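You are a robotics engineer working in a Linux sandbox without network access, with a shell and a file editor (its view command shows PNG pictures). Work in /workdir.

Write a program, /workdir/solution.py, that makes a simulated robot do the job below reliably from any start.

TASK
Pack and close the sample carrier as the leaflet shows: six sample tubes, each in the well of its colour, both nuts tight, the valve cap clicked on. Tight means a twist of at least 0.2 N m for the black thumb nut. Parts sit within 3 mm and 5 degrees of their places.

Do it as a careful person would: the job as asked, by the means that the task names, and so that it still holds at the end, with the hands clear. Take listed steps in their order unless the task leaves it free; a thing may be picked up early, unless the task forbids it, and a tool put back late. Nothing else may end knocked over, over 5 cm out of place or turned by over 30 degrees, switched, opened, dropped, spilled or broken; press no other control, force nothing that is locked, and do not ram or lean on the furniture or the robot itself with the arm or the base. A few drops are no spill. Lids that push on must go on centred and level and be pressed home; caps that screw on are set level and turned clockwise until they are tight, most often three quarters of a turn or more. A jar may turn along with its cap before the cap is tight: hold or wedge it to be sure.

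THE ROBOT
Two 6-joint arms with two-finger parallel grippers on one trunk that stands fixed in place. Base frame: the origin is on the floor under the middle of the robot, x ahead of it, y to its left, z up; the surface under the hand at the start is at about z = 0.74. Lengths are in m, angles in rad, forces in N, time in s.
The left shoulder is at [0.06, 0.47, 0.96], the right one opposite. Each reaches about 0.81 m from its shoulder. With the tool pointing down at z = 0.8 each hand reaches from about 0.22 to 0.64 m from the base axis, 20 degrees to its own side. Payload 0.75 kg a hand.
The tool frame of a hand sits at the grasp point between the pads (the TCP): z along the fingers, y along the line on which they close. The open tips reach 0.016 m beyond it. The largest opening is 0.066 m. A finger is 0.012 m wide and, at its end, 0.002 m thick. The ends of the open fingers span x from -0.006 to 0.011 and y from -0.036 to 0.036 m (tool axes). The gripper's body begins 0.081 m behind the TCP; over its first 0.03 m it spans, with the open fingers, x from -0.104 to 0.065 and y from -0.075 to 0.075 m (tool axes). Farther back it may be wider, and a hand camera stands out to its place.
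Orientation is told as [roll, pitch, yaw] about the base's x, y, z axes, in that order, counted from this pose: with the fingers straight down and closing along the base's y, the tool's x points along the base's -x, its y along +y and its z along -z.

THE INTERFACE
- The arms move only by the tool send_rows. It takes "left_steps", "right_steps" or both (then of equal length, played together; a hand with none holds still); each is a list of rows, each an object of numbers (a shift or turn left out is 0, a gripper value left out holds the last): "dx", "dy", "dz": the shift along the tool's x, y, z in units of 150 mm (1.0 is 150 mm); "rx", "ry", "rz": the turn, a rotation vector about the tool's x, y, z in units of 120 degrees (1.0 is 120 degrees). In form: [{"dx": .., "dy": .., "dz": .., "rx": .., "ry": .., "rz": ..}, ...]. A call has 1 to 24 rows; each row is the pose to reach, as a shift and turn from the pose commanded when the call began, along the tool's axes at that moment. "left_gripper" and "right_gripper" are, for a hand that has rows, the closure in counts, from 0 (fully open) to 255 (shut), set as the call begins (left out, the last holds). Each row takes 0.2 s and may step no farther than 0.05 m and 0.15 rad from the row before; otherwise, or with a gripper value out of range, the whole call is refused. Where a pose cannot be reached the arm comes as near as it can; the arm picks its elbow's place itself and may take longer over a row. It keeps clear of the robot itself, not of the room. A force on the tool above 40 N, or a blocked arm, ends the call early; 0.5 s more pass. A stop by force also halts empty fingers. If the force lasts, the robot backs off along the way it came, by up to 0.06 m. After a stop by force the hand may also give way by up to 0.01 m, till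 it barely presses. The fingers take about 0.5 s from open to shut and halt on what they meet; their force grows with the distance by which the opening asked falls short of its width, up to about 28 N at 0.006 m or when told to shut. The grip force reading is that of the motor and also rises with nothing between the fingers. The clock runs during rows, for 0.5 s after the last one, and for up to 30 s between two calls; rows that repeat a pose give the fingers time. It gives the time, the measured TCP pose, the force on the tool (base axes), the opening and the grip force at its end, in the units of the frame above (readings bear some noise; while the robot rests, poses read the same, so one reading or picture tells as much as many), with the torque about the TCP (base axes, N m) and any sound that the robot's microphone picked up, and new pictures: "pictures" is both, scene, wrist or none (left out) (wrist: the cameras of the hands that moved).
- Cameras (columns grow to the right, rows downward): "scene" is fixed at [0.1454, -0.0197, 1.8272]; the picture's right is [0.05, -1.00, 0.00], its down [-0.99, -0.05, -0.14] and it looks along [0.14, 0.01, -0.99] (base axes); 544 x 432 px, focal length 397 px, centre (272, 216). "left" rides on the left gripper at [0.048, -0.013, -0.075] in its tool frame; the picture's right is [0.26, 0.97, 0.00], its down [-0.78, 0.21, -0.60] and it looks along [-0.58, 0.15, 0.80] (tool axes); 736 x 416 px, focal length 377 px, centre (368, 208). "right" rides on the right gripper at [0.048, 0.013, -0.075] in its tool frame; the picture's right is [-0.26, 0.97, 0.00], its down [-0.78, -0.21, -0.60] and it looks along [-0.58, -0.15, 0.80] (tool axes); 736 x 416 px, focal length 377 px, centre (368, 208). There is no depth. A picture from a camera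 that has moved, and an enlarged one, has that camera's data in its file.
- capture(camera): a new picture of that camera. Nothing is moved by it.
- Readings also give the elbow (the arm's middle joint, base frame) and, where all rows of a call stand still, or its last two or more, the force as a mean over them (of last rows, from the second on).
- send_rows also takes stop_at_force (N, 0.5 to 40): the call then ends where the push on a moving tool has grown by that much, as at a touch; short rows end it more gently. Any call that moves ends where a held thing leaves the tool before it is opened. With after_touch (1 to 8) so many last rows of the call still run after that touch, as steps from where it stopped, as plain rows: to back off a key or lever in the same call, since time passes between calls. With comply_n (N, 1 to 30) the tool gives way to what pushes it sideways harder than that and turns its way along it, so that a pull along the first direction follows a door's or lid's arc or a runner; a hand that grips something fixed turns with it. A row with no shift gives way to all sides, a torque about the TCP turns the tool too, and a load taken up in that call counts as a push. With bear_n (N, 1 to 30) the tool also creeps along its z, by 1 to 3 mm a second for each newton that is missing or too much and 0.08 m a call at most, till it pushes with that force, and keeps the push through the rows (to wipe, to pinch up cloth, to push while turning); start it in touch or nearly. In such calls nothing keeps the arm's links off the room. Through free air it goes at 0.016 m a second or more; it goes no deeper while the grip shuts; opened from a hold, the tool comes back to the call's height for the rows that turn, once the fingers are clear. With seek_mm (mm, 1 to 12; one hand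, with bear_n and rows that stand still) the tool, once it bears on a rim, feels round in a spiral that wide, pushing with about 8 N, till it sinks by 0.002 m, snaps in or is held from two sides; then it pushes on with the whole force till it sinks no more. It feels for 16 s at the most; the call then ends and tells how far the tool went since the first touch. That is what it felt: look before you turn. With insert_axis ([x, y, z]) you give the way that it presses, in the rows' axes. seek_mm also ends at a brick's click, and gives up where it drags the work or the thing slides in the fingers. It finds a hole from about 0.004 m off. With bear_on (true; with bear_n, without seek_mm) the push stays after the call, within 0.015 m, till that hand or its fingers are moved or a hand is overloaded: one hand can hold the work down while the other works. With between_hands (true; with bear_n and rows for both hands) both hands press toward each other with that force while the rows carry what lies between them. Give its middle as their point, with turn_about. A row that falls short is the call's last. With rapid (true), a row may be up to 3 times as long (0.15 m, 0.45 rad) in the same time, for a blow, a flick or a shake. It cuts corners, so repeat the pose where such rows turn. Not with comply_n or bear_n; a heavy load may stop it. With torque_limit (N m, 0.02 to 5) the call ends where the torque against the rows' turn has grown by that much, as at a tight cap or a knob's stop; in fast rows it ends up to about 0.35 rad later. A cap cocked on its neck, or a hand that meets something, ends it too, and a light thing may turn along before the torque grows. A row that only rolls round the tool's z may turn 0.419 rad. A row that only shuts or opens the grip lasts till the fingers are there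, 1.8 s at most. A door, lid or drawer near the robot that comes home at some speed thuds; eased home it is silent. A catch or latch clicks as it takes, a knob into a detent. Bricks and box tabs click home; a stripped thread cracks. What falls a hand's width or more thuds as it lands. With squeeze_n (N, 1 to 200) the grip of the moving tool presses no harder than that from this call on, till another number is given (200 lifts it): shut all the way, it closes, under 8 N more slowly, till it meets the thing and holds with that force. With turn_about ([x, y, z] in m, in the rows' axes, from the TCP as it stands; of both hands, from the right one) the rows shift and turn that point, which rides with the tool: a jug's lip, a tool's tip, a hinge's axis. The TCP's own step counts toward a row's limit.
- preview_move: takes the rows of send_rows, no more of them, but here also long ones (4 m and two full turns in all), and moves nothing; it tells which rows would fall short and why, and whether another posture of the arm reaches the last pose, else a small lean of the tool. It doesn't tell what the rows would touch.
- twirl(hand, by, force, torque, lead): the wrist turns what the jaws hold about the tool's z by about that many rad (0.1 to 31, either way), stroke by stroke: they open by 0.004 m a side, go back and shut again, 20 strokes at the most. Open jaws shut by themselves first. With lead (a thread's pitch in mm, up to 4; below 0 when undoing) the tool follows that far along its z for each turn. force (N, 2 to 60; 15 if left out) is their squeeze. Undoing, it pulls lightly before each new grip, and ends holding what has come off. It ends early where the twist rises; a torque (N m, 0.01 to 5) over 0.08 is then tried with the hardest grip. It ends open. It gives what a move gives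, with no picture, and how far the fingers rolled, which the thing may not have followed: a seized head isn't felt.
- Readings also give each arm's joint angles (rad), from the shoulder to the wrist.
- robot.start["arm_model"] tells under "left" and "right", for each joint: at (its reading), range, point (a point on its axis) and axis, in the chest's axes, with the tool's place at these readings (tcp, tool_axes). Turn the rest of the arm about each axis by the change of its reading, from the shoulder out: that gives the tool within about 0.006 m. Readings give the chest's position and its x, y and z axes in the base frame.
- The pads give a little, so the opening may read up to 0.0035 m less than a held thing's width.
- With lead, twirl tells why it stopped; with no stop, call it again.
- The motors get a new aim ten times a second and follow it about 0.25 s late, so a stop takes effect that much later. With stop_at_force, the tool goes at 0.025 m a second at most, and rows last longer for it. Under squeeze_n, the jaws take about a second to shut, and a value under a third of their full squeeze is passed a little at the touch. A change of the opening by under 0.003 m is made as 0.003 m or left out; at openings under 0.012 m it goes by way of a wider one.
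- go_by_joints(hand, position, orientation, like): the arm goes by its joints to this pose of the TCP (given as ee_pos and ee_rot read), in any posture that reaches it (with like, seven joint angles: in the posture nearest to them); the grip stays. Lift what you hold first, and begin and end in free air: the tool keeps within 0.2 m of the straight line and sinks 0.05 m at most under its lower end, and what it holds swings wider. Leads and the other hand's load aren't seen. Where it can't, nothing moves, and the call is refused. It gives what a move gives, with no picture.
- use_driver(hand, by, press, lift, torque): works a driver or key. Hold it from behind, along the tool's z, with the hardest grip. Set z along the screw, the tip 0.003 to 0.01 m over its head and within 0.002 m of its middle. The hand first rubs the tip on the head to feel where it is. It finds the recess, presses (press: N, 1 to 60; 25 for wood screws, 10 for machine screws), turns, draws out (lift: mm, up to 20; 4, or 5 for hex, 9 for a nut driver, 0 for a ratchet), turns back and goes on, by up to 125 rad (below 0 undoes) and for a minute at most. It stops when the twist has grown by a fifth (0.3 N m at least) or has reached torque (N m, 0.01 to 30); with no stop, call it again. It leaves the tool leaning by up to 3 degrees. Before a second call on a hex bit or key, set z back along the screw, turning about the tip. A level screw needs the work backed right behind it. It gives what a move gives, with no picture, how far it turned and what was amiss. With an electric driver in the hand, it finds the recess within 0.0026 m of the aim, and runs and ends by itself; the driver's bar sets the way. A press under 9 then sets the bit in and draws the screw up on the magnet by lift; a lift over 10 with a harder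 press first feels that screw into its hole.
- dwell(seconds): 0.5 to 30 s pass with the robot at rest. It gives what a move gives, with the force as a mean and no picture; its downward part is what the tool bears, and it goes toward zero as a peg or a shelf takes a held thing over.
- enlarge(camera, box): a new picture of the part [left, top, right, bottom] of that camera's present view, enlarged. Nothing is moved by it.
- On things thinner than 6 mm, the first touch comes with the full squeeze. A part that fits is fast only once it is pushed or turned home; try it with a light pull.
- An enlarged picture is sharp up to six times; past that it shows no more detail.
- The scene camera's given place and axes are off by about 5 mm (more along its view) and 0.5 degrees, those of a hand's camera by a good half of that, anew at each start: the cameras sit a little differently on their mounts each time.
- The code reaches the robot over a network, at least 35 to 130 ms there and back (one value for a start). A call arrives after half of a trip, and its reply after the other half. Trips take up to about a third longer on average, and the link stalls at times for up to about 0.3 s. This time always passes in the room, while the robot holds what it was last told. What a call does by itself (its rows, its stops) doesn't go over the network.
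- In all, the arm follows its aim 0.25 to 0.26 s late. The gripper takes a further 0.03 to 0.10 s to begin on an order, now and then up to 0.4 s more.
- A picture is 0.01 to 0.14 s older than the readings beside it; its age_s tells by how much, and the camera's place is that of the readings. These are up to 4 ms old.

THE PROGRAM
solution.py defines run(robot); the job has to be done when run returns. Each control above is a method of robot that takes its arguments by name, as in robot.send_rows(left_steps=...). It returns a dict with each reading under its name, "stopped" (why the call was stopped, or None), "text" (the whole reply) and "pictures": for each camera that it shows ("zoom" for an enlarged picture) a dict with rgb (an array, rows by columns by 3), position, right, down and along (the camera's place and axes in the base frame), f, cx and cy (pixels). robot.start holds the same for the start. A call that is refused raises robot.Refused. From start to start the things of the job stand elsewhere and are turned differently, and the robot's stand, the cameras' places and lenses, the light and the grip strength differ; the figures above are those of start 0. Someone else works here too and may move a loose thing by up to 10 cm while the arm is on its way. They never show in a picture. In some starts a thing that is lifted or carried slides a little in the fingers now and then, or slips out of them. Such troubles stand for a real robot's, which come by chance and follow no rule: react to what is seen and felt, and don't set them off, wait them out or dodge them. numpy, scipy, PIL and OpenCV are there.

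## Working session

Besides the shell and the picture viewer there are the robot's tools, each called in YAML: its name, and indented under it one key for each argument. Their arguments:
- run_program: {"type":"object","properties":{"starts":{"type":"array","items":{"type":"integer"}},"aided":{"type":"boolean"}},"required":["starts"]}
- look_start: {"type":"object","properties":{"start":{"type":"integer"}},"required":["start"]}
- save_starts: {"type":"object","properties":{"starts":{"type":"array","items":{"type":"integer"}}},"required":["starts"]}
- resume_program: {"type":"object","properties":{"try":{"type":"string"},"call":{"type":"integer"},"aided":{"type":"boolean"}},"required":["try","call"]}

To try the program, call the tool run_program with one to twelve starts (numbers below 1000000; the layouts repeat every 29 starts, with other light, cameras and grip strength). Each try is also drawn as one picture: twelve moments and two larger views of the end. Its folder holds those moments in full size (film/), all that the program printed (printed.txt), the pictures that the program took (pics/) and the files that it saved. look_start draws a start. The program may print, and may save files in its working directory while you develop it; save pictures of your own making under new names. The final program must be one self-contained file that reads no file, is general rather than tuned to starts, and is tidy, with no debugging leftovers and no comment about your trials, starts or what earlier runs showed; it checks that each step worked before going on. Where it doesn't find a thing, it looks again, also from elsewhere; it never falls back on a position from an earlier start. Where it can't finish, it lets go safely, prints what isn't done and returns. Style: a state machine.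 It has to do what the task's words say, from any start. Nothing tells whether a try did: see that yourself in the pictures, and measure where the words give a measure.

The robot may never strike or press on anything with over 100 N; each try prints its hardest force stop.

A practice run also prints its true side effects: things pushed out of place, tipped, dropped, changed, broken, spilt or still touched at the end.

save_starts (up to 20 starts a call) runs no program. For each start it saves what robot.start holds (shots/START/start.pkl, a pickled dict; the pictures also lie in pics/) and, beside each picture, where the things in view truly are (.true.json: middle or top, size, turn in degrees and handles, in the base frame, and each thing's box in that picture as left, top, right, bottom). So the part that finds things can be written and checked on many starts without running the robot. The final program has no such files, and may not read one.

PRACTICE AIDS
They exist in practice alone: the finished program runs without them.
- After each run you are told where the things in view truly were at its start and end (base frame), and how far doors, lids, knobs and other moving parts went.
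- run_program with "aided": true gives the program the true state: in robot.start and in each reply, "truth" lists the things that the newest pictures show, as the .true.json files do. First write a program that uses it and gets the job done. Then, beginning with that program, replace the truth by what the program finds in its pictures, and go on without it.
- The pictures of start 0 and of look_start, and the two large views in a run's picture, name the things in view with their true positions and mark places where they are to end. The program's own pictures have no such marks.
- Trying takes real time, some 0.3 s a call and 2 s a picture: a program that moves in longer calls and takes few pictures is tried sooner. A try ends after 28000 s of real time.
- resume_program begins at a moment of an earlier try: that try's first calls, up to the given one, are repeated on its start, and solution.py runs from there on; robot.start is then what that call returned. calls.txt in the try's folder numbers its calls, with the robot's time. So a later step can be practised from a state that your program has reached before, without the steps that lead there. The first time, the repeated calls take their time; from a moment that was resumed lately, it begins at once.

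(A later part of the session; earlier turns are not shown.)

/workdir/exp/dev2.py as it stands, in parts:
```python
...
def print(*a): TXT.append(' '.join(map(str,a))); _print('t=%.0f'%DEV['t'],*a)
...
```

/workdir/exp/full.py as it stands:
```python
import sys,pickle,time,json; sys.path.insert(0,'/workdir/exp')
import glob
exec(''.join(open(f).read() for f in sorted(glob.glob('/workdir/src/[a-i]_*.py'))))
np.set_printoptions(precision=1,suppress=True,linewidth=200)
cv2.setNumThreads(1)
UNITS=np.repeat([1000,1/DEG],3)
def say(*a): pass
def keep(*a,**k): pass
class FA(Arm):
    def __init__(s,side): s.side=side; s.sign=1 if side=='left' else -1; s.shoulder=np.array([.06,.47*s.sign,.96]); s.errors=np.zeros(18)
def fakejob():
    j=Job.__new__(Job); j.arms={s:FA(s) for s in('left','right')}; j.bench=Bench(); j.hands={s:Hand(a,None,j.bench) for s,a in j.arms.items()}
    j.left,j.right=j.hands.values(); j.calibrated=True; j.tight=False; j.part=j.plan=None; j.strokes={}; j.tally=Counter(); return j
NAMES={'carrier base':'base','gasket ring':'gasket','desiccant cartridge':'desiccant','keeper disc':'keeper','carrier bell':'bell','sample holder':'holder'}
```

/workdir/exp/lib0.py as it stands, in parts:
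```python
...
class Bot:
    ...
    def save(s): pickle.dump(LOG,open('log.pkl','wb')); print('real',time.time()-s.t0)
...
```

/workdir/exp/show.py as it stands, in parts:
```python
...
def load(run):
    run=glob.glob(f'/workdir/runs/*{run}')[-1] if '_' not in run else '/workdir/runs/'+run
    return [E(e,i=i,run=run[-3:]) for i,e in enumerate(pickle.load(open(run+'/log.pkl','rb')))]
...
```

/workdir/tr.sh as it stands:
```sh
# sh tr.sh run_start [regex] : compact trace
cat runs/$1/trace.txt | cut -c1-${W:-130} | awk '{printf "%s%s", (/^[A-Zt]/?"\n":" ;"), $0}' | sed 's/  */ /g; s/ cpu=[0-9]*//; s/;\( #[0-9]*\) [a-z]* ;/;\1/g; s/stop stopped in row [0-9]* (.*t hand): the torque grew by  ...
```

```bash
cd /workdir; cat src/c_vision.py; cat exp/dev2.py; cat exp/show.py
```

```text
# ---------------------------------------------------------------- pictures and outlines

def camera_pose(picture):
    pose = shift(*picture['position'])
    pose[:3, :3] = Rotation.from_matrix(np.c_[picture['right'], picture['down'], picture['along']]).as_matrix()
    return pose


class View:
    """A picture with the pose of its camera."""

    def __init__(self, picture, pose=None, gain=1.0):
        self.rgb = np.float32(gain) * picture['rgb']
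        self.size = np.array(self.rgb.shape[1::-1])
        self.f = picture['f']
        self.centre = np.array([picture['cx'], picture['cy']]) - 0.5
        self.pose = camera_pose(picture) if pose is None else pose
        self.hidden = np.zeros(self.rgb.shape[:2], np.float32)
        self.cues = {}
        self.tints = None

    @property
    def eye(self):
        return self.pose[:3, 3]

    def pixels(self, points):
        local = carry(inv(self.pose), points)
        return self.centre + self.f * local[..., :2] / np.maximum(local[..., 2:], 1e-3)

    def on_plane(self, pixels, height):
        pixels = np.asarray(pixels, float)
        rays = np.insert((pixels - self.centre) / self.f, 2, 1, -1) @ self.pose[:3, :3].T
        return self.eye + rays * (height - self.eye[2]) / rays[..., 2:]

    def scale(self, point):
        """Pixels to a metre at that point."""
        return self.f / max(carry(inv(self.pose), point)[2], 0.02)

    def shows(self, pixels):
        inside = ((pixels > 3) & (pixels < self.size - 4)).all(-1)
        return inside & (sample(self.hidden, pixels) == 0)

    def hide(self, points):
        """Marks what lies behind the convex hull of the points."""
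        local = carry(inv(self.pose), points)
        front, back = local[local[:, 2] > 0.004], local[local[:, 2] <= 0.004]
        cuts = front[:, None] + (back - front[:, None]) * ((front[:, None, 2:] - 0.004) / (front[:, None, 2:] - back[:, 2:]))
        local = np.r_[front, cuts.reshape(-1, 3)]
        if len(local):
            hull = cv2.convexHull(np.int32(self.centre + self.f * local[:, :2] / local[:, 2:]))
            cv2.fillConvexPoly(self.hidden, hull, 1.0)
            cv2.polylines(self.hidden, [hull], True, 1.0, 5)

    def cue(self, name):
        """The picture as one number a pixel, high where the named quality is."""
        if name not in self.cues:
            self.cues[name] = cv2.GaussianBlur(cue_of(self.rgb, name), (0, 0), 0.7)
        return self.cues[name]


def sample(image, pixels):
    pixels = np.asarray(pixels, np.float32)
    if not pixels.size:
        return np.zeros(pixels.shape[:-1] + image.shape[2:], np.float32)
    grid = pixels.reshape(-1, pixels.shape[-2] if pixels.ndim > 2 else 1, 2)
    values = cv2.remap(image, grid, None, cv2.INTER_LINEAR, borderMode=cv2.BORDER_REPLICATE)
    return values.reshape(pixels.shape[:-1] + image.shape[2:])


MIXES = dict(red=(1, -1, 0), orange=(0.8, 0, -1), yellow=(0.3, 0.5, -1), green=(-1.2, 1.2, 0), blue=(-1, 0, 1),
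             white=(-0.3, 0, 1.3), dark=(-0.3, -0.4, -0.3))


def cue_of(rgb, name):
    if name == 'any':
        return rgb
    return rgb.max(-1) if name == 'bright' else rgb @ np.float32(MIXES[name])


@dataclass
class Edges:
    """Points on a thing's outline, with the way it runs there, its outer side and what marks the inner one."""
    points: np.ndarray
    along: np.ndarray
    outward: np.ndarray
    cues: np.ndarray

    def __getitem__(self, keep):
        return Edges(self.points[keep], self.along[keep], self.outward[keep], self.cues[keep])


def joined(parts):
    return Edges(*(np.concatenate([getattr(part, name) for part in parts])
                   for name in ('points', 'along', 'outward', 'cues')))


def circle(centre, radius, cue, side=1):
    count = int(np.clip(radius / (0.4 * MM), 16, 90))
    rays = spokes(np.arange(count) * 2 * np.pi / count)
    return Edges(centre + radius * rays, np.cross(Z, rays), side * rays, np.full(count, cue, object))


def band(eye, radius, low, high, cue, closed='', at=0 * Z):
    """The outline of a cylinder's wall, and of its 'top' and 'bottom' where these look the same."""
    eye, parts = eye - at, []
    for end, height, way in (('top', high, 1), ('bottom', low, -1)):
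        rim = circle(at + Z * height, radius, cue)
        facing = rim.outward @ eye > radius
        if end in closed and way * (eye[2] - height) > 0:
            parts.append(rim[~facing])
        else:
            rim.outward[:] = way * Z
            parts.append(rim[facing])
    if flat(eye) > 1.3 * radius:
        count = int(np.clip((high - low) / (1.2 * MM), 3, 24))
        rays = np.repeat(spokes(np.arctan2(eye[1], eye[0]) + np.arccos(radius / flat(eye)) * np.array([1, -1])), count, 0)
        heights = np.tile(np.linspace(low, high, count + 2)[1:-1], 2)
        parts.append(Edges(at + radius * rays + heights[:, None] * Z, Z + 0 * rays, rays, np.full(2 * count, cue, object)))
    return joined(parts)


def rounded(discs, height, cue):
    """The outline of a belt round discs (x, y, radius), which are listed anticlockwise."""
    discs, parts = np.array(discs), []
    runs = np.roll(discs, -1, 0) - discs
    normals = np.arctan2(runs[:, 1], runs[:, 0]) - np.arccos(-runs[:, 2] / np.hypot(runs[:, 0], runs[:, 1]))
    for disc, run, before, after in zip(discs, runs, np.roll(normals, 1), normals):
        arc = (after - before) % (2 * np.pi)
        bend, straight = int(arc * disc[2] / (2.5 * MM)), int(flat(run) / (4 * MM))
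        rays = spokes(np.r_[before + arc * np.arange(bend) / bend, [after] * straight])
        moved = disc + np.r_[[0] * bend, np.arange(straight) / straight][:, None] * run
        points = np.c_[moved[:, :2], [height] * len(rays)] + moved[:, 2:] * rays
        parts.append(Edges(points, np.cross(Z, rays), rays, np.full(len(rays), cue, object)))
    return joined(parts)


def crosses(points, eye, posts):
    """Whether the line from each point to the eye goes through one of the posts (x, y, radius, low, high)."""
    rays, blocked = eye - points, np.zeros(len(points), bool)
    rise = np.where(abs(rays[:, 2]) < 1e-9, 1e-9, rays[:, 2])
    for x, y, radius, low, high in posts:
        ends = np.sort([(low - points[:, 2]) / rise, (high - points[:, 2]) / rise], 0)
        first, last = np.maximum(ends[0], 0), np.minimum(ends[1], 1)
        apart = points[:, :2] - [x, y]
        nearest = np.clip(-(apart * rays[:, :2]).sum(1) / (np.square(rays[:, :2]).sum(1) + 1e-12), first, last)
        blocked |= (first < last) & (np.linalg.norm(apart + nearest[:, None] * rays[:, :2], axis=1) < radius)
    return blocked


def in_sight(eye, parts, posts):
    edges = joined(parts)
    return edges[~crosses(edges.points, eye, posts)]


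def traced(view, shape, pose):
    """The shape's edges that the view can show, with their pixels and outward normals."""
    edges = shape(carry(inv(pose), view.eye))
    pixels = view.pixels(carry(pose, edges.points))
    along = unit(view.pixels(carry(pose, edges.points + 1e-4 * edges.along)) - pixels)
    normals = along[:, ::-1] * [1, -1]
    outward = view.pixels(carry(pose, edges.points + 1e-4 * edges.outward)) - pixels
    normals *= np.where((normals * outward).sum(1) < 0, -1, 1)[:, None]
    keep = view.shows(pixels)
    return edges[keep], pixels[keep], normals[keep]


def steps_across(view, cues, pixels, normals, width=1.0):
    """How much each edge's cue falls from its inner to its outer side at the pixels (edges x trials x 2)."""
    falls = np.zeros(pixels.shape[:2], np.float32)
    for name in set(cues):
        mine = cues == name
        image, across = view.cue(name), width * normals[mine, None]
        fall = sample(image, pixels[mine] - across) - sample(image, pixels[mine] + across)
        falls[mine] = fall if fall.ndim == 2 else np.linalg.norm(fall, axis=-1) / 1.7
    return falls


def match(view, shape, pose, reach):
    """Seeks each edge of the shape across its run, within reach metres."""
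    edges, pixels, normals = traced(view, shape, pose)
    span = max(reach * view.scale(pose[:3, 3]), 2.0)
    offsets = np.linspace(-span, span, 2 * int(span * 1.5) + 1)
    trials = pixels[:, None] + normals[:, None] * offsets[:, None]
    falls = steps_across(view, edges.cues, trials, normals) * view.shows(trials)
    inner = falls[:, 1:-1]
    peaks = np.where((inner >= falls[:, :-2]) & (inner >= falls[:, 2:]), np.maximum(inner, 0), 0)
    best = (np.sqrt(peaks) * np.exp(-0.7 * (offsets[1:-1] / span) ** 2)).argmax(1) + 1
    rows = np.arange(len(best))
    before, top, after = falls[rows, best - 1], falls[rows, best], falls[rows, best + 1]
    found = offsets[best] + (offsets[1] - offsets[0]) * np.clip((before - after) / (2 * (before - 2 * top + after) - 1e-6), -1, 1)
    weights = np.clip((peaks[rows, best - 1] - 5) / 15, 0, 1)
    return edges.points, pixels + normals * found[:, None], normals, weights, span


@dataclass
class Fit:
    pose: np.ndarray
    information: np.ndarray
    support: float
    count: int


def by_support(fit):
    return fit.support


def refine(views, shape, guess, slack, reaches=(2, 1.2, 0.7, 0.5), start=None):
    """The pose near the guess that lays the shape's edges on those in the views.

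    slack: how far the guess may be off along and about the shape's own axes; reaches are in mm.
    """
    pose, prior = guess if start is None else start, 1 / np.square(slack)
    for reach in reaches:
        matches = [(view, *match(view, shape, pose, reach * MM)) for view in views]
        for _ in range(3):
            information, pull = np.zeros((6, 6)), -prior * untwist(inv(guess) @ pose)
            agreeing = total = 0
            for view, points, targets, normals, weights, span in matches:
                seen = inv(view.pose) @ pose
                local = carry(seen, points)
                slope = local[:, :2] / local[:, 2:]
                miss = ((targets - view.centre - view.f * slope) * normals).sum(1)
                push = np.c_[normals, -(normals * slope).sum(1)] * view.f / local[:, 2:] @ seen[:3, :3]
                lever = np.c_[push, np.cross(points, push)]
                trust = weights / (1 + (miss / max(0.5, span / 4)) ** 2)
                information += lever.T @ (lever * trust[:, None])
                pull += lever.T @ (trust * miss)
                agreeing += (weights * (abs(miss) < max(1.0, 0.25 * MM * view.scale(pose[:3, 3])))).sum()
                total += len(points)
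            pose = pose @ twist(np.linalg.solve(information + np.diag(prior), pull))
    return Fit(pose, information, agreeing / max(total, 1), total)


def slide(view, shape, pose, window, grain):
    """The best sideways shift of the shape in the picture, within window metres, and its score."""
    edges, pixels, normals = traced(view, shape, pose)
    if len(pixels) < 10:
        return 0.0, pose
    scale = view.scale(pose[:3, 3])
    stride = max(grain * scale, 1.0)
    ticks = np.arange(-int(window * scale / stride), int(window * scale / stride) + 1) * stride
    shifts = np.stack(np.meshgrid(ticks, ticks), -1).reshape(-1, 2)
    few = slice(None, None, len(pixels) // 150 + 1)
    falls = steps_across(view, edges.cues[few], pixels[few, None] + shifts, normals[few], stride)
    scores = np.clip(falls, -10, 40).mean(0)
    before = unit(carry(inv(view.pose), pose[:3, 3]))
    after = unit(before / before[2] + np.append(shifts[scores.argmax()], 0) / view.f)
    return float(scores.max()), view.pose @ turn(np.cross(before, after)) @ inv(view.pose) @ pose



def sought(view, shape, pose, middle, window):
    """The pose shifted level, by up to window metres, to where the view shows the shape best."""
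    place = carry(pose, middle)
    moved = carry(slide(view, shape, pose, window, 0.7 * MM)[1], middle)
    return shift(*view.on_plane(view.pixels(moved), place[2]) - place) @ pose


import pickle,time,os
np.set_printoptions(precision=1,suppress=True,linewidth=200)
LOG=[]; UNITS=np.repeat([1000,1/DEG],3); DEV=dict(t=0,calls=0,truth={},job=None,n=0); TXT=[]
def fmt(a): return '%.2f'%a if isinstance(a,(float,np.floating)) else str(a)
def say(*a): TXT.append('  '+' '.join(map(fmt,a)))
def keep(tag,view=None,**k):
    if view is not None:
        k.setdefault('hidden',view.hidden>0); k['hidden']=np.packbits(k['hidden'])
        k.update(jpg=cv2.imencode('.jpg',np.clip(view.rgb,0,255).astype(np.uint8)[...,::-1],[1,95,cv2.IMWRITE_JPEG_SAMPLING_FACTOR,cv2.IMWRITE_JPEG_SAMPLING_FACTOR_444])[1],bgr=1,f=view.f,c=view.centre+.5,pose=view.pose.copy())
    TXT.append('  #%d %s'%(len(LOG),tag)) if tag not in('survey','sight') else 0
    LOG.append(dict(tag=tag,t=DEV['t'],**k))
def err(a): return np.r_[(a.pose[:3,3]-a.goal[:3,3])*1000,untwist(a.pose@inv(a.goal))[3:]/DEG]
def spy(name,r):
    DEV['calls']+=1; DEV['t']=r.get('time_s',DEV['t'])
    for l in r['text'].split('\n'):
        if 'heard' in l: say(l)
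def audit(job): return ' '.join('%s:%d,%d%s'%(n.replace(' tube','').replace(' ',''),*(p.place[:2]*1000),'L'*int(lies(p.pose))) if p.pose is not None else n+':None' for n,p in job.bench.items() if not p.packed)
def snapshot(job,state):
    d=lambda o,*skip:{k:v for k,v in o.__dict__.items() if k not in skip}
    plan=job.plan and dict(d(job.plan,'arm'),arm=job.plan.arm.side)
    return pickle.dumps(dict(state=state.name,arms={s:d(a,'link') for s,a in job.arms.items()},parts={n:d(p,'shape','posts','width','tips','seat','entry','play','mass') for n,p in job.bench.items()},leaflet=job.bench.leaflet,
      hands={s:(h.part and h.part.name,h.held) for s,h in job.hands.items()},plan=plan,part=job.part and job.part.name,flags=(job.calibrated,job.tight),gains=job.eyes.gains))
def entered(job,state):
    DEV['job']=job; TXT.append('%s %s t=%.0f call=%d cpu=%.0f'%(state.name,job.part.name if job.part else '',DEV['t'],DEV['calls'],time.process_time()))
    LOG.append(dict(tag='state',calls=DEV['calls'],t=DEV['t'],snap=snapshot(job,state)))
RESUME=None
_print=print
def print(*a): TXT.append(' '.join(map(str,a))); _print('t=%.0f'%DEV['t'],*a)
def run(robot):
    try:
        if RESUME and robot.start['time_s']>1:
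            old=pickle.load(open(f'/workdir/runs/{RESUME}/log.pkl','rb')); e=min((e for e in old if e['tag']=='state'),key=lambda e:(abs(e['t']-robot.start['time_s']),-e['calls'])); st=pickle.loads(e['snap'])
            if not robot.start.get('left_ee_pos'): robot.start=robot.dwell(seconds=.5)
            robot.start=dict(robot.start,pictures=old[0]['pics']); LOG.append(old[0]); job=Job(robot); DEV.update(calls=e['calls'],t=e['t'])
            for s,a in job.arms.items(): a.__dict__.update(st['arms'][s])
            for n,p in job.bench.items(): p.__dict__.update(st['parts'][n])
            for s,h in job.hands.items(): h.part,h.held=st['hands'][s][0] and job.bench[st['hands'][s][0]],st['hands'][s][1]
            job.bench.leaflet=st['leaflet']; job.part=st['part'] and job.bench[st['part']]; job.calibrated,job.tight=st['flags']
            if st['plan']: job.plan=Plan(**dict(st['plan'],arm=job.arms[st['plan']['arm']]))
            job.run(State[st['state']])
        else:
            LOG.append(dict(tag='pics',pics={k:v for k,v in robot.start['pictures'].items() if k!='scene'})); Job(robot).run()
    finally:
        open('trace.txt','w').write('\n'.join(TXT)+'\n'); pickle.dump(LOG,open('log.pkl','wb'))
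# usage: show.py run[,run] filter [cols] [max]; filter is a python expr on e,i,tag,name
from full import *
from PIL import Image
class E(dict):
    def __missing__(e,k):
        if k!='v': raise KeyError(k)
        rgb=cv2.imdecode(e['jpg'],1); rgb=rgb[...,::-1] if e.get('bgr') else rgb; v=View(dict(rgb=rgb,f=e['f'],cx=e['c'][0],cy=e['c'][1]),e['pose'].copy())
        v.hidden=np.unpackbits(e['hidden'])[:v.hidden.size].reshape(v.hidden.shape).astype(np.float32); e['v']=v; return v
def load(run):
    run=glob.glob(f'/workdir/runs/*{run}')[-1] if '_' not in run else '/workdir/runs/'+run
    return [E(e,i=i,run=run[-3:]) for i,e in enumerate(pickle.load(open(run+'/log.pkl','rb')))]
def draw(v,sets):
    im=np.clip(v.rgb,0,255).astype(np.uint8).copy()
    for uv,c in sets:
        for u in uv:
            if np.isfinite(u).all() and abs(u).max()<5000: cv2.circle(im,(int(round(u[0]*16)),int(round(u[1]*16))),18,c,-1,cv2.LINE_AA,4)
    return im
def sheet(ims,n,f='/workdir/v/a.png',W=1800):
    h=max(i.shape[0] for i in ims);w=max(i.shape[1] for i in ims); M=np.zeros((h*((len(ims)+n-1)//n),w*n,3),np.uint8)
    for k,i in enumerate(ims): M[k//n*h:k//n*h+i.shape[0],k%n*w:k%n*w+i.shape[1]]=i
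    if M.shape[1]>W: M=cv2.resize(M,None,fx=W/M.shape[1],fy=W/M.shape[1],interpolation=cv2.INTER_AREA)
    Image.fromarray(M).save(f)
P={p.name:p.shape for p in all_parts()}; P.update(carrier=carrier_shape,knob=knob_shape)
def over(e,fit=None):
    v=e['v']; sets=[]; fit=e.get('fit') if fit is None else fit
    if fit is not None and P[e['name']]:
        sh=P[e['name']]; sets=[(traced(v,sh,fit)[1],(0,255,255))]
    im=draw(v,sets)
    cs,_=cv2.findContours(np.uint8(v.hidden>0),cv2.RETR_LIST,cv2.CHAIN_APPROX_SIMPLE); cv2.drawContours(im,cs,-1,(255,0,255),1)
    cv2.putText(im,f"{e['run']} #{e['i']} {e['tag']} {e.get('name','')}",(5,20),0,.7,(255,0,0),2); return im
if __name__=='__main__':
    ims=[]
    for run in sys.argv[1].split(','):
        L=load(run)
        for i,e in enumerate(L):
            tag=e['tag']; name=e.get('name',''); n=len(L); r=e['run']
            if 'jpg' in e and len(ims)<40 and eval(sys.argv[2]): ims.append(over(e))
    print(len(ims)); c=int(sys.argv[3]) if len(sys.argv)>3 else 3; sheet(ims[:int(sys.argv[4]) if len(sys.argv)>4 else 12],c,W=min(1800,520*c))
```

```bash
cd /workdir; ls runs | tail -20; ls shots | head -40 | tr '\n' ' '; python3 -c "
import json
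T=json.load(open('truth.json'))
print(type(T), list(T)[:3] if isinstance(T,dict) else len(T))
k=list(T)[5]
print(json.dumps(T[k])[:2500])
"; cat exp/p4.py; cat exp/full.py
```

```text
029_start136
029_start137
029_start138
029_start139
030_start145
030_start147
030_start152
030_start153
031_start174
031_start175
031_start179
031_start180
031_start181
031_start183
031_start186
031_start188
031_start189
031_start193
031_start194
031_start200
0 1 10 11 12 13 14 15 16 17 18 19 2 20 21 22 23 24 25 26 27 28 29 3 30 31 4 5 58 59 6 7 8 9 <class 'dict'> ['0', '1', '2']
[{"name": "carrier base", "centre": [0.605, 0.187, 0.759], "size": [0.228, 0.136, 0.038], "yaw": -102.0, "tilt": 0, "foot_top_z": [0.74, 0.778]}, {"name": "gasket ring", "centre": [0.405, 0.483, 0.753], "size": [0.12, 0.12, 0.006], "yaw": -81.0, "tilt": 0, "foot_top_z": [0.75, 0.756]}, {"name": "desiccant cartridge", "centre": [0.688, -0.089, 0.782], "size": [0.022, 0.022, 0.084], "yaw": 117.0, "tilt": 0, "foot_top_z": [0.74, 0.824], "box": [442, 280, 472, 349]}, {"name": "keeper disc", "centre": [0.396, 0.045, 0.75], "size": [0.094, 0.094, 0.019], "yaw": -28.0, "tilt": 0, "foot_top_z": [0.74, 0.759], "box": [501, 0, 631, 79]}, {"name": "carrier bell", "centre": [0.611, 0.513, 0.801], "size": [0.218, 0.128, 0.121], "yaw": -83.0, "tilt": 0, "foot_top_z": [0.74, 0.861]}, {"name": "red sample tube", "centre": [0.65, -0.23, 0.771], "size": [0.027, 0.027, 0.062], "yaw": 9.0, "tilt": 0, "foot_top_z": [0.74, 0.802], "box": [324, 283, 348, 333]}, {"name": "yellow sample tube", "centre": [0.431, -0.186, 0.771], "size": [0.027, 0.027, 0.062], "yaw": -142.0, "tilt": 0, "foot_top_z": [0.74, 0.802], "box": [279, 119, 318, 178]}, {"name": "green sample tube", "centre": [0.702, -0.197, 0.771], "size": [0.027, 0.027, 0.062], "yaw":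 -61.0, "tilt": 0, "foot_top_z": [0.74, 0.802], "box": [362, 301, 384, 352]}, {"name": "blue sample tube", "centre": [0.584, -0.209, 0.771], "size": [0.027, 0.027, 0.062], "yaw": -161.0, "tilt": 0, "foot_top_z": [0.74, 0.802], "box": [321, 242, 347, 296]}, {"name": "white sample tube", "centre": [0.403, -0.096, 0.771], "size": [0.027, 0.027, 0.062], "yaw": -135.0, "tilt": 0, "foot_top_z": [0.74, 0.802], "box": [373, 61, 409, 120]}, {"name": "orange sample tube", "centre": [0.349, -0.057, 0.771], "size": [0.027, 0.027, 0.062], "yaw": 45.0, "tilt": 0, "foot_top_z": [0.74, 0.802], "box": [404, 0, 450, 30]}, {"name": "black thumb nut", "centre": [0.47, 0.324, 0.747], "size": [0.026, 0.025, 0.014], "yaw": -93.0, "tilt": 0, "foot_top_z": [0.74, 0.754]}, {"name": "black thumb nut", "centre": [0.37, 0.375, 0.747], "size": [0.026, 0.025, 0.014], "yaw": 145.0, "tilt": 0, "foot_top_z": [0.74, 0.754]}, {"name": "valve cap", "centre": [0.475, 0.182, 0.748], "size": [0.017, 0.017, 0.016], "yaw": 139.0, "tilt": 0, "foot_top_z": [0.74, 0.756], "box": [724, 56, 736, 79]}, {"name": "purple sample tube", "centre": [0.559, -0.131, 0.775], "size": [0.027, 0.027, 0.062], "yaw": -61.0, "tilt": 0, "foot_top_z": [0.744, 0.806], "box": [382, 219, 410, 270]}, {"name": "sa
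from full import *
from multiprocessing import Pool
TR=json.load(open('/workdir/truth.json'))
def world(s):
    j=fakejob(); P=j.bench; nuts=['first nut','second nut']
    for t in TR[str(s)]:
        n=NAMES.get(t['name'],t['name'].replace('sample ',''))
        if n=='black thumb nut': n=nuts.pop(0)
        if n in P: P[n].pose=upright(t['centre'][:2]+[t['foot_top_z'][0]],t['yaw']*DEG)
    for c,k in zip(('yellow','green','blue','white','orange','red'),(1,2,3,4,5,0)): P[c+' tube'].station=WELLS[k]
    P.leaflet=P.base.place[0]+.13
    return j
def one(s):
    j=world(s); P=j.bench; out=[]; t0=time.time()
    miss=[n for n,p in P.items() if p.pose is None and n!='gasket rest']
    for n in miss: P[n].packed=bool(P[n].seat); P[n].pose=P[n].home(P.base.pose) if P[n].seat else None
    try:
      for _ in range(60):
        st=j.choose()
        if st is State.DONE: break
        if st is State.SHIFT: out.append('%s>%s%.1f'%(j.part.name[:3],j.plan.arm.side[0],j.plan.cost)); j.part.pose=j.plan.goal
        elif st is State.PICK:
            if j.plan.cost>2.5 or j.plan.arm.side!='left': out.append('%s:%s%.1f'%(j.part.name[:3],j.plan.arm.side[0],j.plan.cost))
            j.part.packed=True; j.part.proud=.0057*('nut' in j.part.name); j.part.pose=j.part.home(P.base.pose)
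        elif st is State.RUN_DOWN: k=j.plan_strokes(P.nuts[0]); out.append('st1 %s l%d a%d'%(k.arm.side[0],k.lean/DEG,k.arc/DEG)); P.nuts[0].proud=.001
        elif st is State.TIGHTEN:
            for n in P.nuts: k=j.plan_strokes(n); out.append('%s l%d a%d'%(k.arm.side[0],k.lean/DEG,k.arc/DEG) if k else 'NOSTROKE')
            j.tight=True
        elif st is State.TOW:
            p=plan_tow(P,j.left.arm,j.arms.values(),P.nuts[0])
            if not p: out.append('NOTOW'); break
            old=P.base.pose; P.set_base(p.path[-1]@inv(p.path[0])@P.base.pose); j.strokes.clear(); out.append('TOW %d base %s %d'%(len(p.path)*5,(P.base.pose-old)[:2,3]*1000,wrapped(yaw_of(P.base.pose)-yaw_of(old))/DEG))
    except (Setback,GiveUp) as e: out.append('!! %s'%e)
    print(s,'%.0fs'%(time.time()-t0),miss or '',' | '.join(out),flush=True)
if __name__=='__main__': Pool(2).map(one,list(map(int,sys.argv[1:])) or range(29),1)
import sys,pickle,time,json; sys.path.insert(0,'/workdir/exp')
import glob
exec(''.join(open(f).read() for f in sorted(glob.glob('/workdir/src/[a-i]_*.py'))))
np.set_printoptions(precision=1,suppress=True,linewidth=200)
cv2.setNumThreads(1)
UNITS=np.repeat([1000,1/DEG],3)
def say(*a): pass
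def keep(*a,**k): pass
class FA(Arm):
    def __init__(s,side): s.side=side; s.sign=1 if side=='left' else -1; s.shoulder=np.array([.06,.47*s.sign,.96]); s.errors=np.zeros(18)
def fakejob():
    j=Job.__new__(Job); j.arms={s:FA(s) for s in('left','right')}; j.bench=Bench(); j.hands={s:Hand(a,None,j.bench) for s,a in j.arms.items()}
    j.left,j.right=j.hands.values(); j.calibrated=True; j.tight=False; j.part=j.plan=None; j.strokes={}; j.tally=Counter(); return j
NAMES={'carrier base':'base','gasket ring':'gasket','desiccant cartridge':'desiccant','keeper disc':'keeper','carrier bell':'bell','sample holder':'holder'}
```

```bash
cd /workdir; W=110 sh tr.sh 031_start179 | cut -c1-420 | head -70
```

```text
FIND_BASE t=0 call=0 ; base 0.62 (array([613., 198.]), np.float64(74.6860702092344))
CALIBRATE t=18 call=19 ; misfits 0.54 1.00 [609.1 185.6] 77.68
SURVEY t=104 call=58 ; survey {} gasket:409,482 red:652,-231 yellow:433,-187 green:704,-198 blue:587,-210 white:406,-96 orange:352,
CHOOSE t=141 call=94 ; plan State.PICK ('left', 10) 1.14
PICK gasket t=141 call=94 ; #46 locate [-0.4 -0.7 0.8] 0.94 143 ; #47 locate [-0. 0.2 0.2] 0.90 33 ; gap 7.00 [-1.7 0.8 -1.2 0.1 0.1 -0.1]
SEAT gasket t=164 call=106 ; #49 base right [ 0.2 -0.3 -0.6 0. 0. 0. ] 0.92 536 ; #50 base left [ 0. 0.1 0.3 -0. 0.1 -0. ] 0.97 149 ; #51 #52 hold ; hold [-3.1 1.4 -0. -0.3 -0.3 -0. ] 0.92 0.92 170 ; settle 2 0.63
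PRESS_GASKET gasket t=183 call=117 ; #54 gasket [ 0. -0.1 24.8] 9.53 80.91 0.86 113 ; settle 0 0.91 ; pressed 0.07 10.00 [-0.1 2.3 -0.8 0.2 0.3 -0. ] ; #55 gasket [-0.4 -0.5 14.9] 1.17 2.34 0.62 85
CHOOSE gasket t=208 call=131 ; plan State.PICK ('left', 20) 0.57
PICK orange tube t=208 call=131 ; #58 locate [0.5 0.3 0.6] 0.89 116 ; #59 locate [-0.1 0.3 0.3] 0.96 102 ; gap 21.30 [ 0.9 1.4 -0.4 -0.1 -0. -0.3]
SEAT orange tube t=224 call=141 ; #61 base left [-0.2 0.5 0.2 0.1 0. -0.1] 0.94 234 ; #62 hold [-0.5 -1. 0.8 -0.7 0.6 -0. ] 0.92 0.91 91 ; settle 2 1.18 ; entering [-0.1 -0.1 -0.1] [-0. -0.1 -0.1 -0. 0. 0. ] ; home [ 0.2 -0.6 3.1] [ 0.1 -0.5 3.1 -0.1 -0.1 -0. ]
CHECK orange tube t=243 call=152 ; #64 CHECK [ 0. 0.6 0.6 0.7 0. -0. ] 0.84 100
CHOOSE orange tube t=243 call=153 ; plan State.PICK ('left', 30) 1.18
PICK white tube t=243 call=153 ; #67 locate [0.1 0.5 1.2] 0.93 114 ; #68 locate [-0.2 0.1 -0.2] 0.95 88 ; gap 21.30 [ 1.3 1.2 0.3 -0.2 -0.3 0.1]
SEAT white tube t=258 call=164 ; #70 base left [-0.2 0.4 0.6 0.1 0. -0.2] 0.87 217 ; #71 hold [-0.5 -0.1 0.7 -0.8 0.2 0. ] 0.92 0.88 86 ; settle 0 0.65 ; entering [-0.3 -0.4 -0.4] [-0.4 -0.1 -0.4 -0.2 -0. -0.1] ; home [ 0.5 -0.6 3.6] [ 0.2 -0.4 3.5 -0.2 -0.3 -0.2]
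CHECK white tube t=272 call=173 ; #73 CHECK [ 0.1 0.4 0.7 0.2 -0. 0. ] 1.00 70
CHOOSE white tube t=272 call=174 ; plan State.SHIFT ('right', 10) 1.73
SHIFT yellow tube t=272 call=174 ; #76 locate [-0.2 0.1 0.5] 0.81 114 ; #77 locate [-0.1 -0.2 0.2] 0.84 114 ; gap 21.60 [ 0.6 -1.7 -0.2 -0.2 -0. -0.1] ; #78 hold [-0.8 1.2 0. 1. 0.8 0. ] 0.78 0.78 87 ; put down [-0.8 -0.1 -2.2] ; heard: crash
CHOOSE yellow tube t=302 call=194 ; plan State.PICK ('left', 30) 1.03
PICK yellow tube t=302 call=194 ; #81 locate [10.3 0.5 0. ] 0.00 114
Setback in PICK: the yellow tube is not where it was seen
RECOVER yellow tube t=313 call=199
SURVEY yellow tube t=321 call=203 ; survey {'yellow tube': 0.0} red:652,-231 yellow tube:None green:704,-198 blue:587,-210 desiccant:688,-91 kee ; survey {'yellow tube': 0.0, 'desiccant': 0.68} red:652,-231 yellow tube:None green:704,-198 blue:587,-210 de ; survey {'yellow tube': 0.0, 'desiccant': 0.73} red:652,-231 yellow tube:None green:704,-198 blue:587,-210 de
CHOOSE yellow tube t=438 call=311 ; plan State.SHIFT ('right', 40) 3.36
SHIFT green tube t=438 call=311 ; #134 locate [ 0.9 -0.4 0.1] 0.82 116 ; #135 locate [-0.7 0.1 0.7] 0.83 82 ; settle 0 0.87 ; gap 21.30 [-0.2 0.4 -0.7 0.2 -0.1 0.4] ; #136 hold [-0.2 -0.7 0.1 -0.7 -1. -0. ] 0.79 0.80 83 ; put down [1.7 2.6 0.8] ; heard: thud
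CHOOSE green tube t=473 call=330 ; plan State.PICK ('left', 20) 0.74
PICK green tube t=473 call=330 ; #139 locate [-10.1 -2.1 0. ] 0.00 114
Setback in PICK: the green tube is not where it was seen
RECOVER green tube t=486 call=336
SURVEY green tube t=524 call=340 ; survey {'yellow tube': 0.0, 'green tube': 0.0} red:652,-231 yellow tube:None green tube:None blue:587,-210 d ; survey {'yellow tube': 0.0, 'green tube': 0.0, 'desiccant': 0.69} red:652,-231 yellow tube:None green tube:N ; survey {'yellow tube': 0.0, 'green tube': 0.0, 'desiccant': 0.74} red:652,-231 yellow tube:None green tube:N
CHOOSE green tube t=642 call=448 ; plan State.SHIFT ('right', 10) 1.58
SHIFT blue tube t=642 call=448 ; #192 locate [-0.2 -0.3 0.6] 0.86 114 ; #193 locate [0.1 0. 0.2] 0.87 114 ; settle 0 0.98 ; gap 21.30 [-0.8 -1.6 -2. -0.2 0.2 -0.1] ; #194 hold [0.2 1.3 1.6 1. 0.5 0. ] 0.81 0.78 82 ; put down [-0.8 -1.1 -0.6] ; heard: thud
CHOOSE blue tube t=675 call=467 ; plan State.PICK ('left', 20) 0.88
PICK blue tube t=675 call=467 ; #197 locate [ 5.4 11. -0. ] 0.07 114
Setback in PICK: the blue tube is not where it was seen
RECOVER blue tube t=686 call=472
SURVEY blue tube t=694 call=476 ; survey {'yellow tube': 0.0, 'green tube': 0.0, 'blue tube': 0.0} red:652,-231 yellow tube:None green tube:No ; survey {'yellow tube': 0.0, 'green tube': 0.0, 'blue tube': 0.0, 'desiccant': 0.69} red:652,-231 yellow tube ; survey {'yellow tube': 0.0, 'green tube': 0.0, 'blue tube': 0.0} red:652,-231 yellow tube:None green tube:No
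CHOOSE blue tube t=813 call=584 ; plan State.SHIFT ('right', 30) 2.05
SHIFT red tube t=813 call=584 ; #250 locate [-0.2 -0.4 0.2] 0.83 116 ; #251 locate [-0.1 -0.1 0.7] 0.82 97 ; settle 0 0.39 ; gap 21.30 [-0.2 -0.4 -1.2 -0.1 0.2 0.2] ; #252 hold [ 0.1 0.3 0.1 0.1 -0.4 0. ] 0.79 0.80 89 ; put down [-1.6 -1.3 -2.2] ; heard: crash
CHOOSE red tube t=846 call=603 ; plan State.PICK ('left', 30) 1.35
PICK red tube t=846 call=603 ; #255 locate [-7.7 -9.2 0. ] 0.02 114
Setback in PICK: the red tube is not where it was seen
RECOVER red tube t=858 call=608
SURVEY red tube t=866 call=612 ; survey {'red tube': 0.0, 'yellow tube': 0.0, 'green tube': 0.0, 'blue tube': 0.0} red tube:None yellow tube: ; survey {'red tube': 0.0, 'yellow tube': 0.0, 'green tube': 0.0, 'blue tube': 0.0, 'desiccant': 0.68} red tub ; survey {'red tube': 0.0, 'yellow tube': 0.0, 'green tube': 0.0, 'blue tube': 0.0, 'desiccant': 0.74} red tub
CHOOSE red tube t=986 call=720
CHECK red tube t=986 call=720 ; #308 CHECK [0. 0. 0. 0. 0. 0.] 0.00 0 ; #309 CHECK [-0. -0. 1.3 0.1 1.3 0. ] 0.12 100
Setback in CHECK: the red tube is not at its place
RECOVER red tube t=997 call=724
SURVEY red tube t=1004 call=727 ; survey {'red tube': 0.0, 'yellow tube': 0.0, 'green tube': 0.0, 'blue tube': 0.0} red tube:None yellow tube: ; survey {'red tube': 0.0, 'yellow tube': 0.0, 'green tube': 0.0, 'blue tube': 0.0, 'desiccant': 0.69} red tub ; survey {'red tube': 0.0, 'yellow tube': 0.0, 'green tube': 0.0, 'blue tube': 0.0} red tube:None yellow tube:
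CHOOSE red tube t=1124 call=835
CHECK red tube t=1124 call=835 ; #362 CHECK [0. 0. 0. 0. 0. 0.] 0.00 0 ; #363 CHECK [-0.2 -0. 1.1 0.3 1.2 -0. ] 0.10 100
Setback in CHECK: the red tube is not at its place
RECOVER red tube t=1135 call=839
SURVEY red tube t=1142 call=842 ; survey {'red tube': 0.0, 'yellow tube': 0.0, 'green tube': 0.0, 'blue tube': 0.0} red tube:None yellow tube: ; survey {'red tube': 0.0, 'yellow tube': 0.0, 'green tube': 0.0, 'blue tube': 0.0, 'desiccant': 0.69} red tub ; survey {'red tube': 0.0, 'yellow tube': 0.0, 'green tube': 0.0, 'blue tube': 0.0} red tube:None yellow tube:
CHOOSE red tube t=1261 call=950
CHECK yellow tube t=1261 call=950 ; #416 CHECK [0. 0. 0. 0. 0. 0.] 0.00 0 ; #417 CHECK [-0.7 2. -1.4 -0.4 -0.1 -0. ] 0.08 114
Setback in CHECK: the yellow tube is not at its place
RECOVER yellow tube t=1271 call=954
SURVEY yellow tube t=1276 call=955 ; survey {'red tube': 0.0, 'yellow tube': 0.0, 'green tube': 0.0, 'blue tube': 0.0} red tube:None yellow tube: ; survey {'red tube': 0.0, 'yellow tube': 0.0, 'green tube': 0.0, 'blue tube': 0.0} red tube:None yellow tube: ; survey {'red tube': 0.0, 'yellow tube': 0.0, 'green tube': 0.0, 'blue tube': 0.0} red tube:None yellow tube:
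CHOOSE yellow tube t=1394 call=1063
CHECK yellow tube t=1394 call=1063 ; #470 CHECK [0. 0. 0. 0. 0. 0.] 0.00 0 ; #471 CHECK [-0.2 1.7 -1.9 -0.4 0.2 -0. ] 0.14 114
Setback in CHECK: the yellow tube is not at its place
RECOVER yellow tube t=1405 call=1067
SURVEY yellow tube t=1409 call=1068 ; survey {'red tube': 0.0, 'yellow tube': 0.0, 'green tube': 0.0, 'blue tube': 0.0} red tube:None yellow tube: ; survey {'red tube': 0.0, 'yellow tube': 0.0, 'green tube': 0.0, 'blue tube': 0.0} red tube:None yellow tube: ; survey {'red tube': 0.0, 'yellow tube': 0.0, 'green tube': 0.0, 'blue tube': 0.0} red tube:None yellow tube:
CHOOSE yellow tube t=1528 call=1176
CHECK green tube t=1528 call=1176 ; #524 CHECK [0. 0. 0. 0. 0. 0.] 0.00 0 ; #525 CHECK [ 0. 0.2 -0.3 0.2 0. 0. ] 0.05 114
Setback in CHECK: the green tube is not at its place
RECOVER green tube t=1538 call=1180
SURVEY green tube t=1545 call=1183 ; survey {'red tube': 0.0, 'yellow tube': 0.0, 'green tube': 0.0, 'blue tube': 0.0} red tube:None yellow tube: ; survey {'red tube': 0.0, 'yellow tube': 0.0, 'green tube': 0.0, 'blue tube': 0.0, 'desiccant': 0.68} red tub ; survey {'red tube': 0.0, 'yellow tube': 0.0, 'green tube': 0.0, 'blue tube': 0.0} red tube:None yellow tube:
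CHOOSE green tube t=1664 call=1291
CHECK green tube t=1664 call=1291 ; #578 CHECK [0. 0. 0. 0. 0. 0.] 0.00 0 ; #579 CHECK [-0. 0.6 0.4 -0.3 -0.2 -0. ] 0.04 114
```

```bash
cd /workdir; ls shots/5 shots/5/pics; python3 -c "
from PIL import Image, ImageDraw
import glob
ims=[]
for s in range(29):
    f=glob.glob(f'shots/{s}/pics/*scene.png')[0]
    im=Image.open(f).convert('RGB').resize((340,270)); ImageDraw.Draw(im).text((5,5),str(s),fill=(255,0,0)); ims.append(im)
M=Image.new('RGB',(340*6,270*5))
for k,im in enumerate(ims): M.paste(im,(k%6*340,k//6*270))
M.save('v/a.png')
"
```

```text
shots/5:
pics
start.pkl

shots/5/pics:
000_left.json
000_left.png
000_left.true.json
000_right.json
000_right.png
000_right.true.json
000_scene.json
000_scene.png
000_scene.true.json
```

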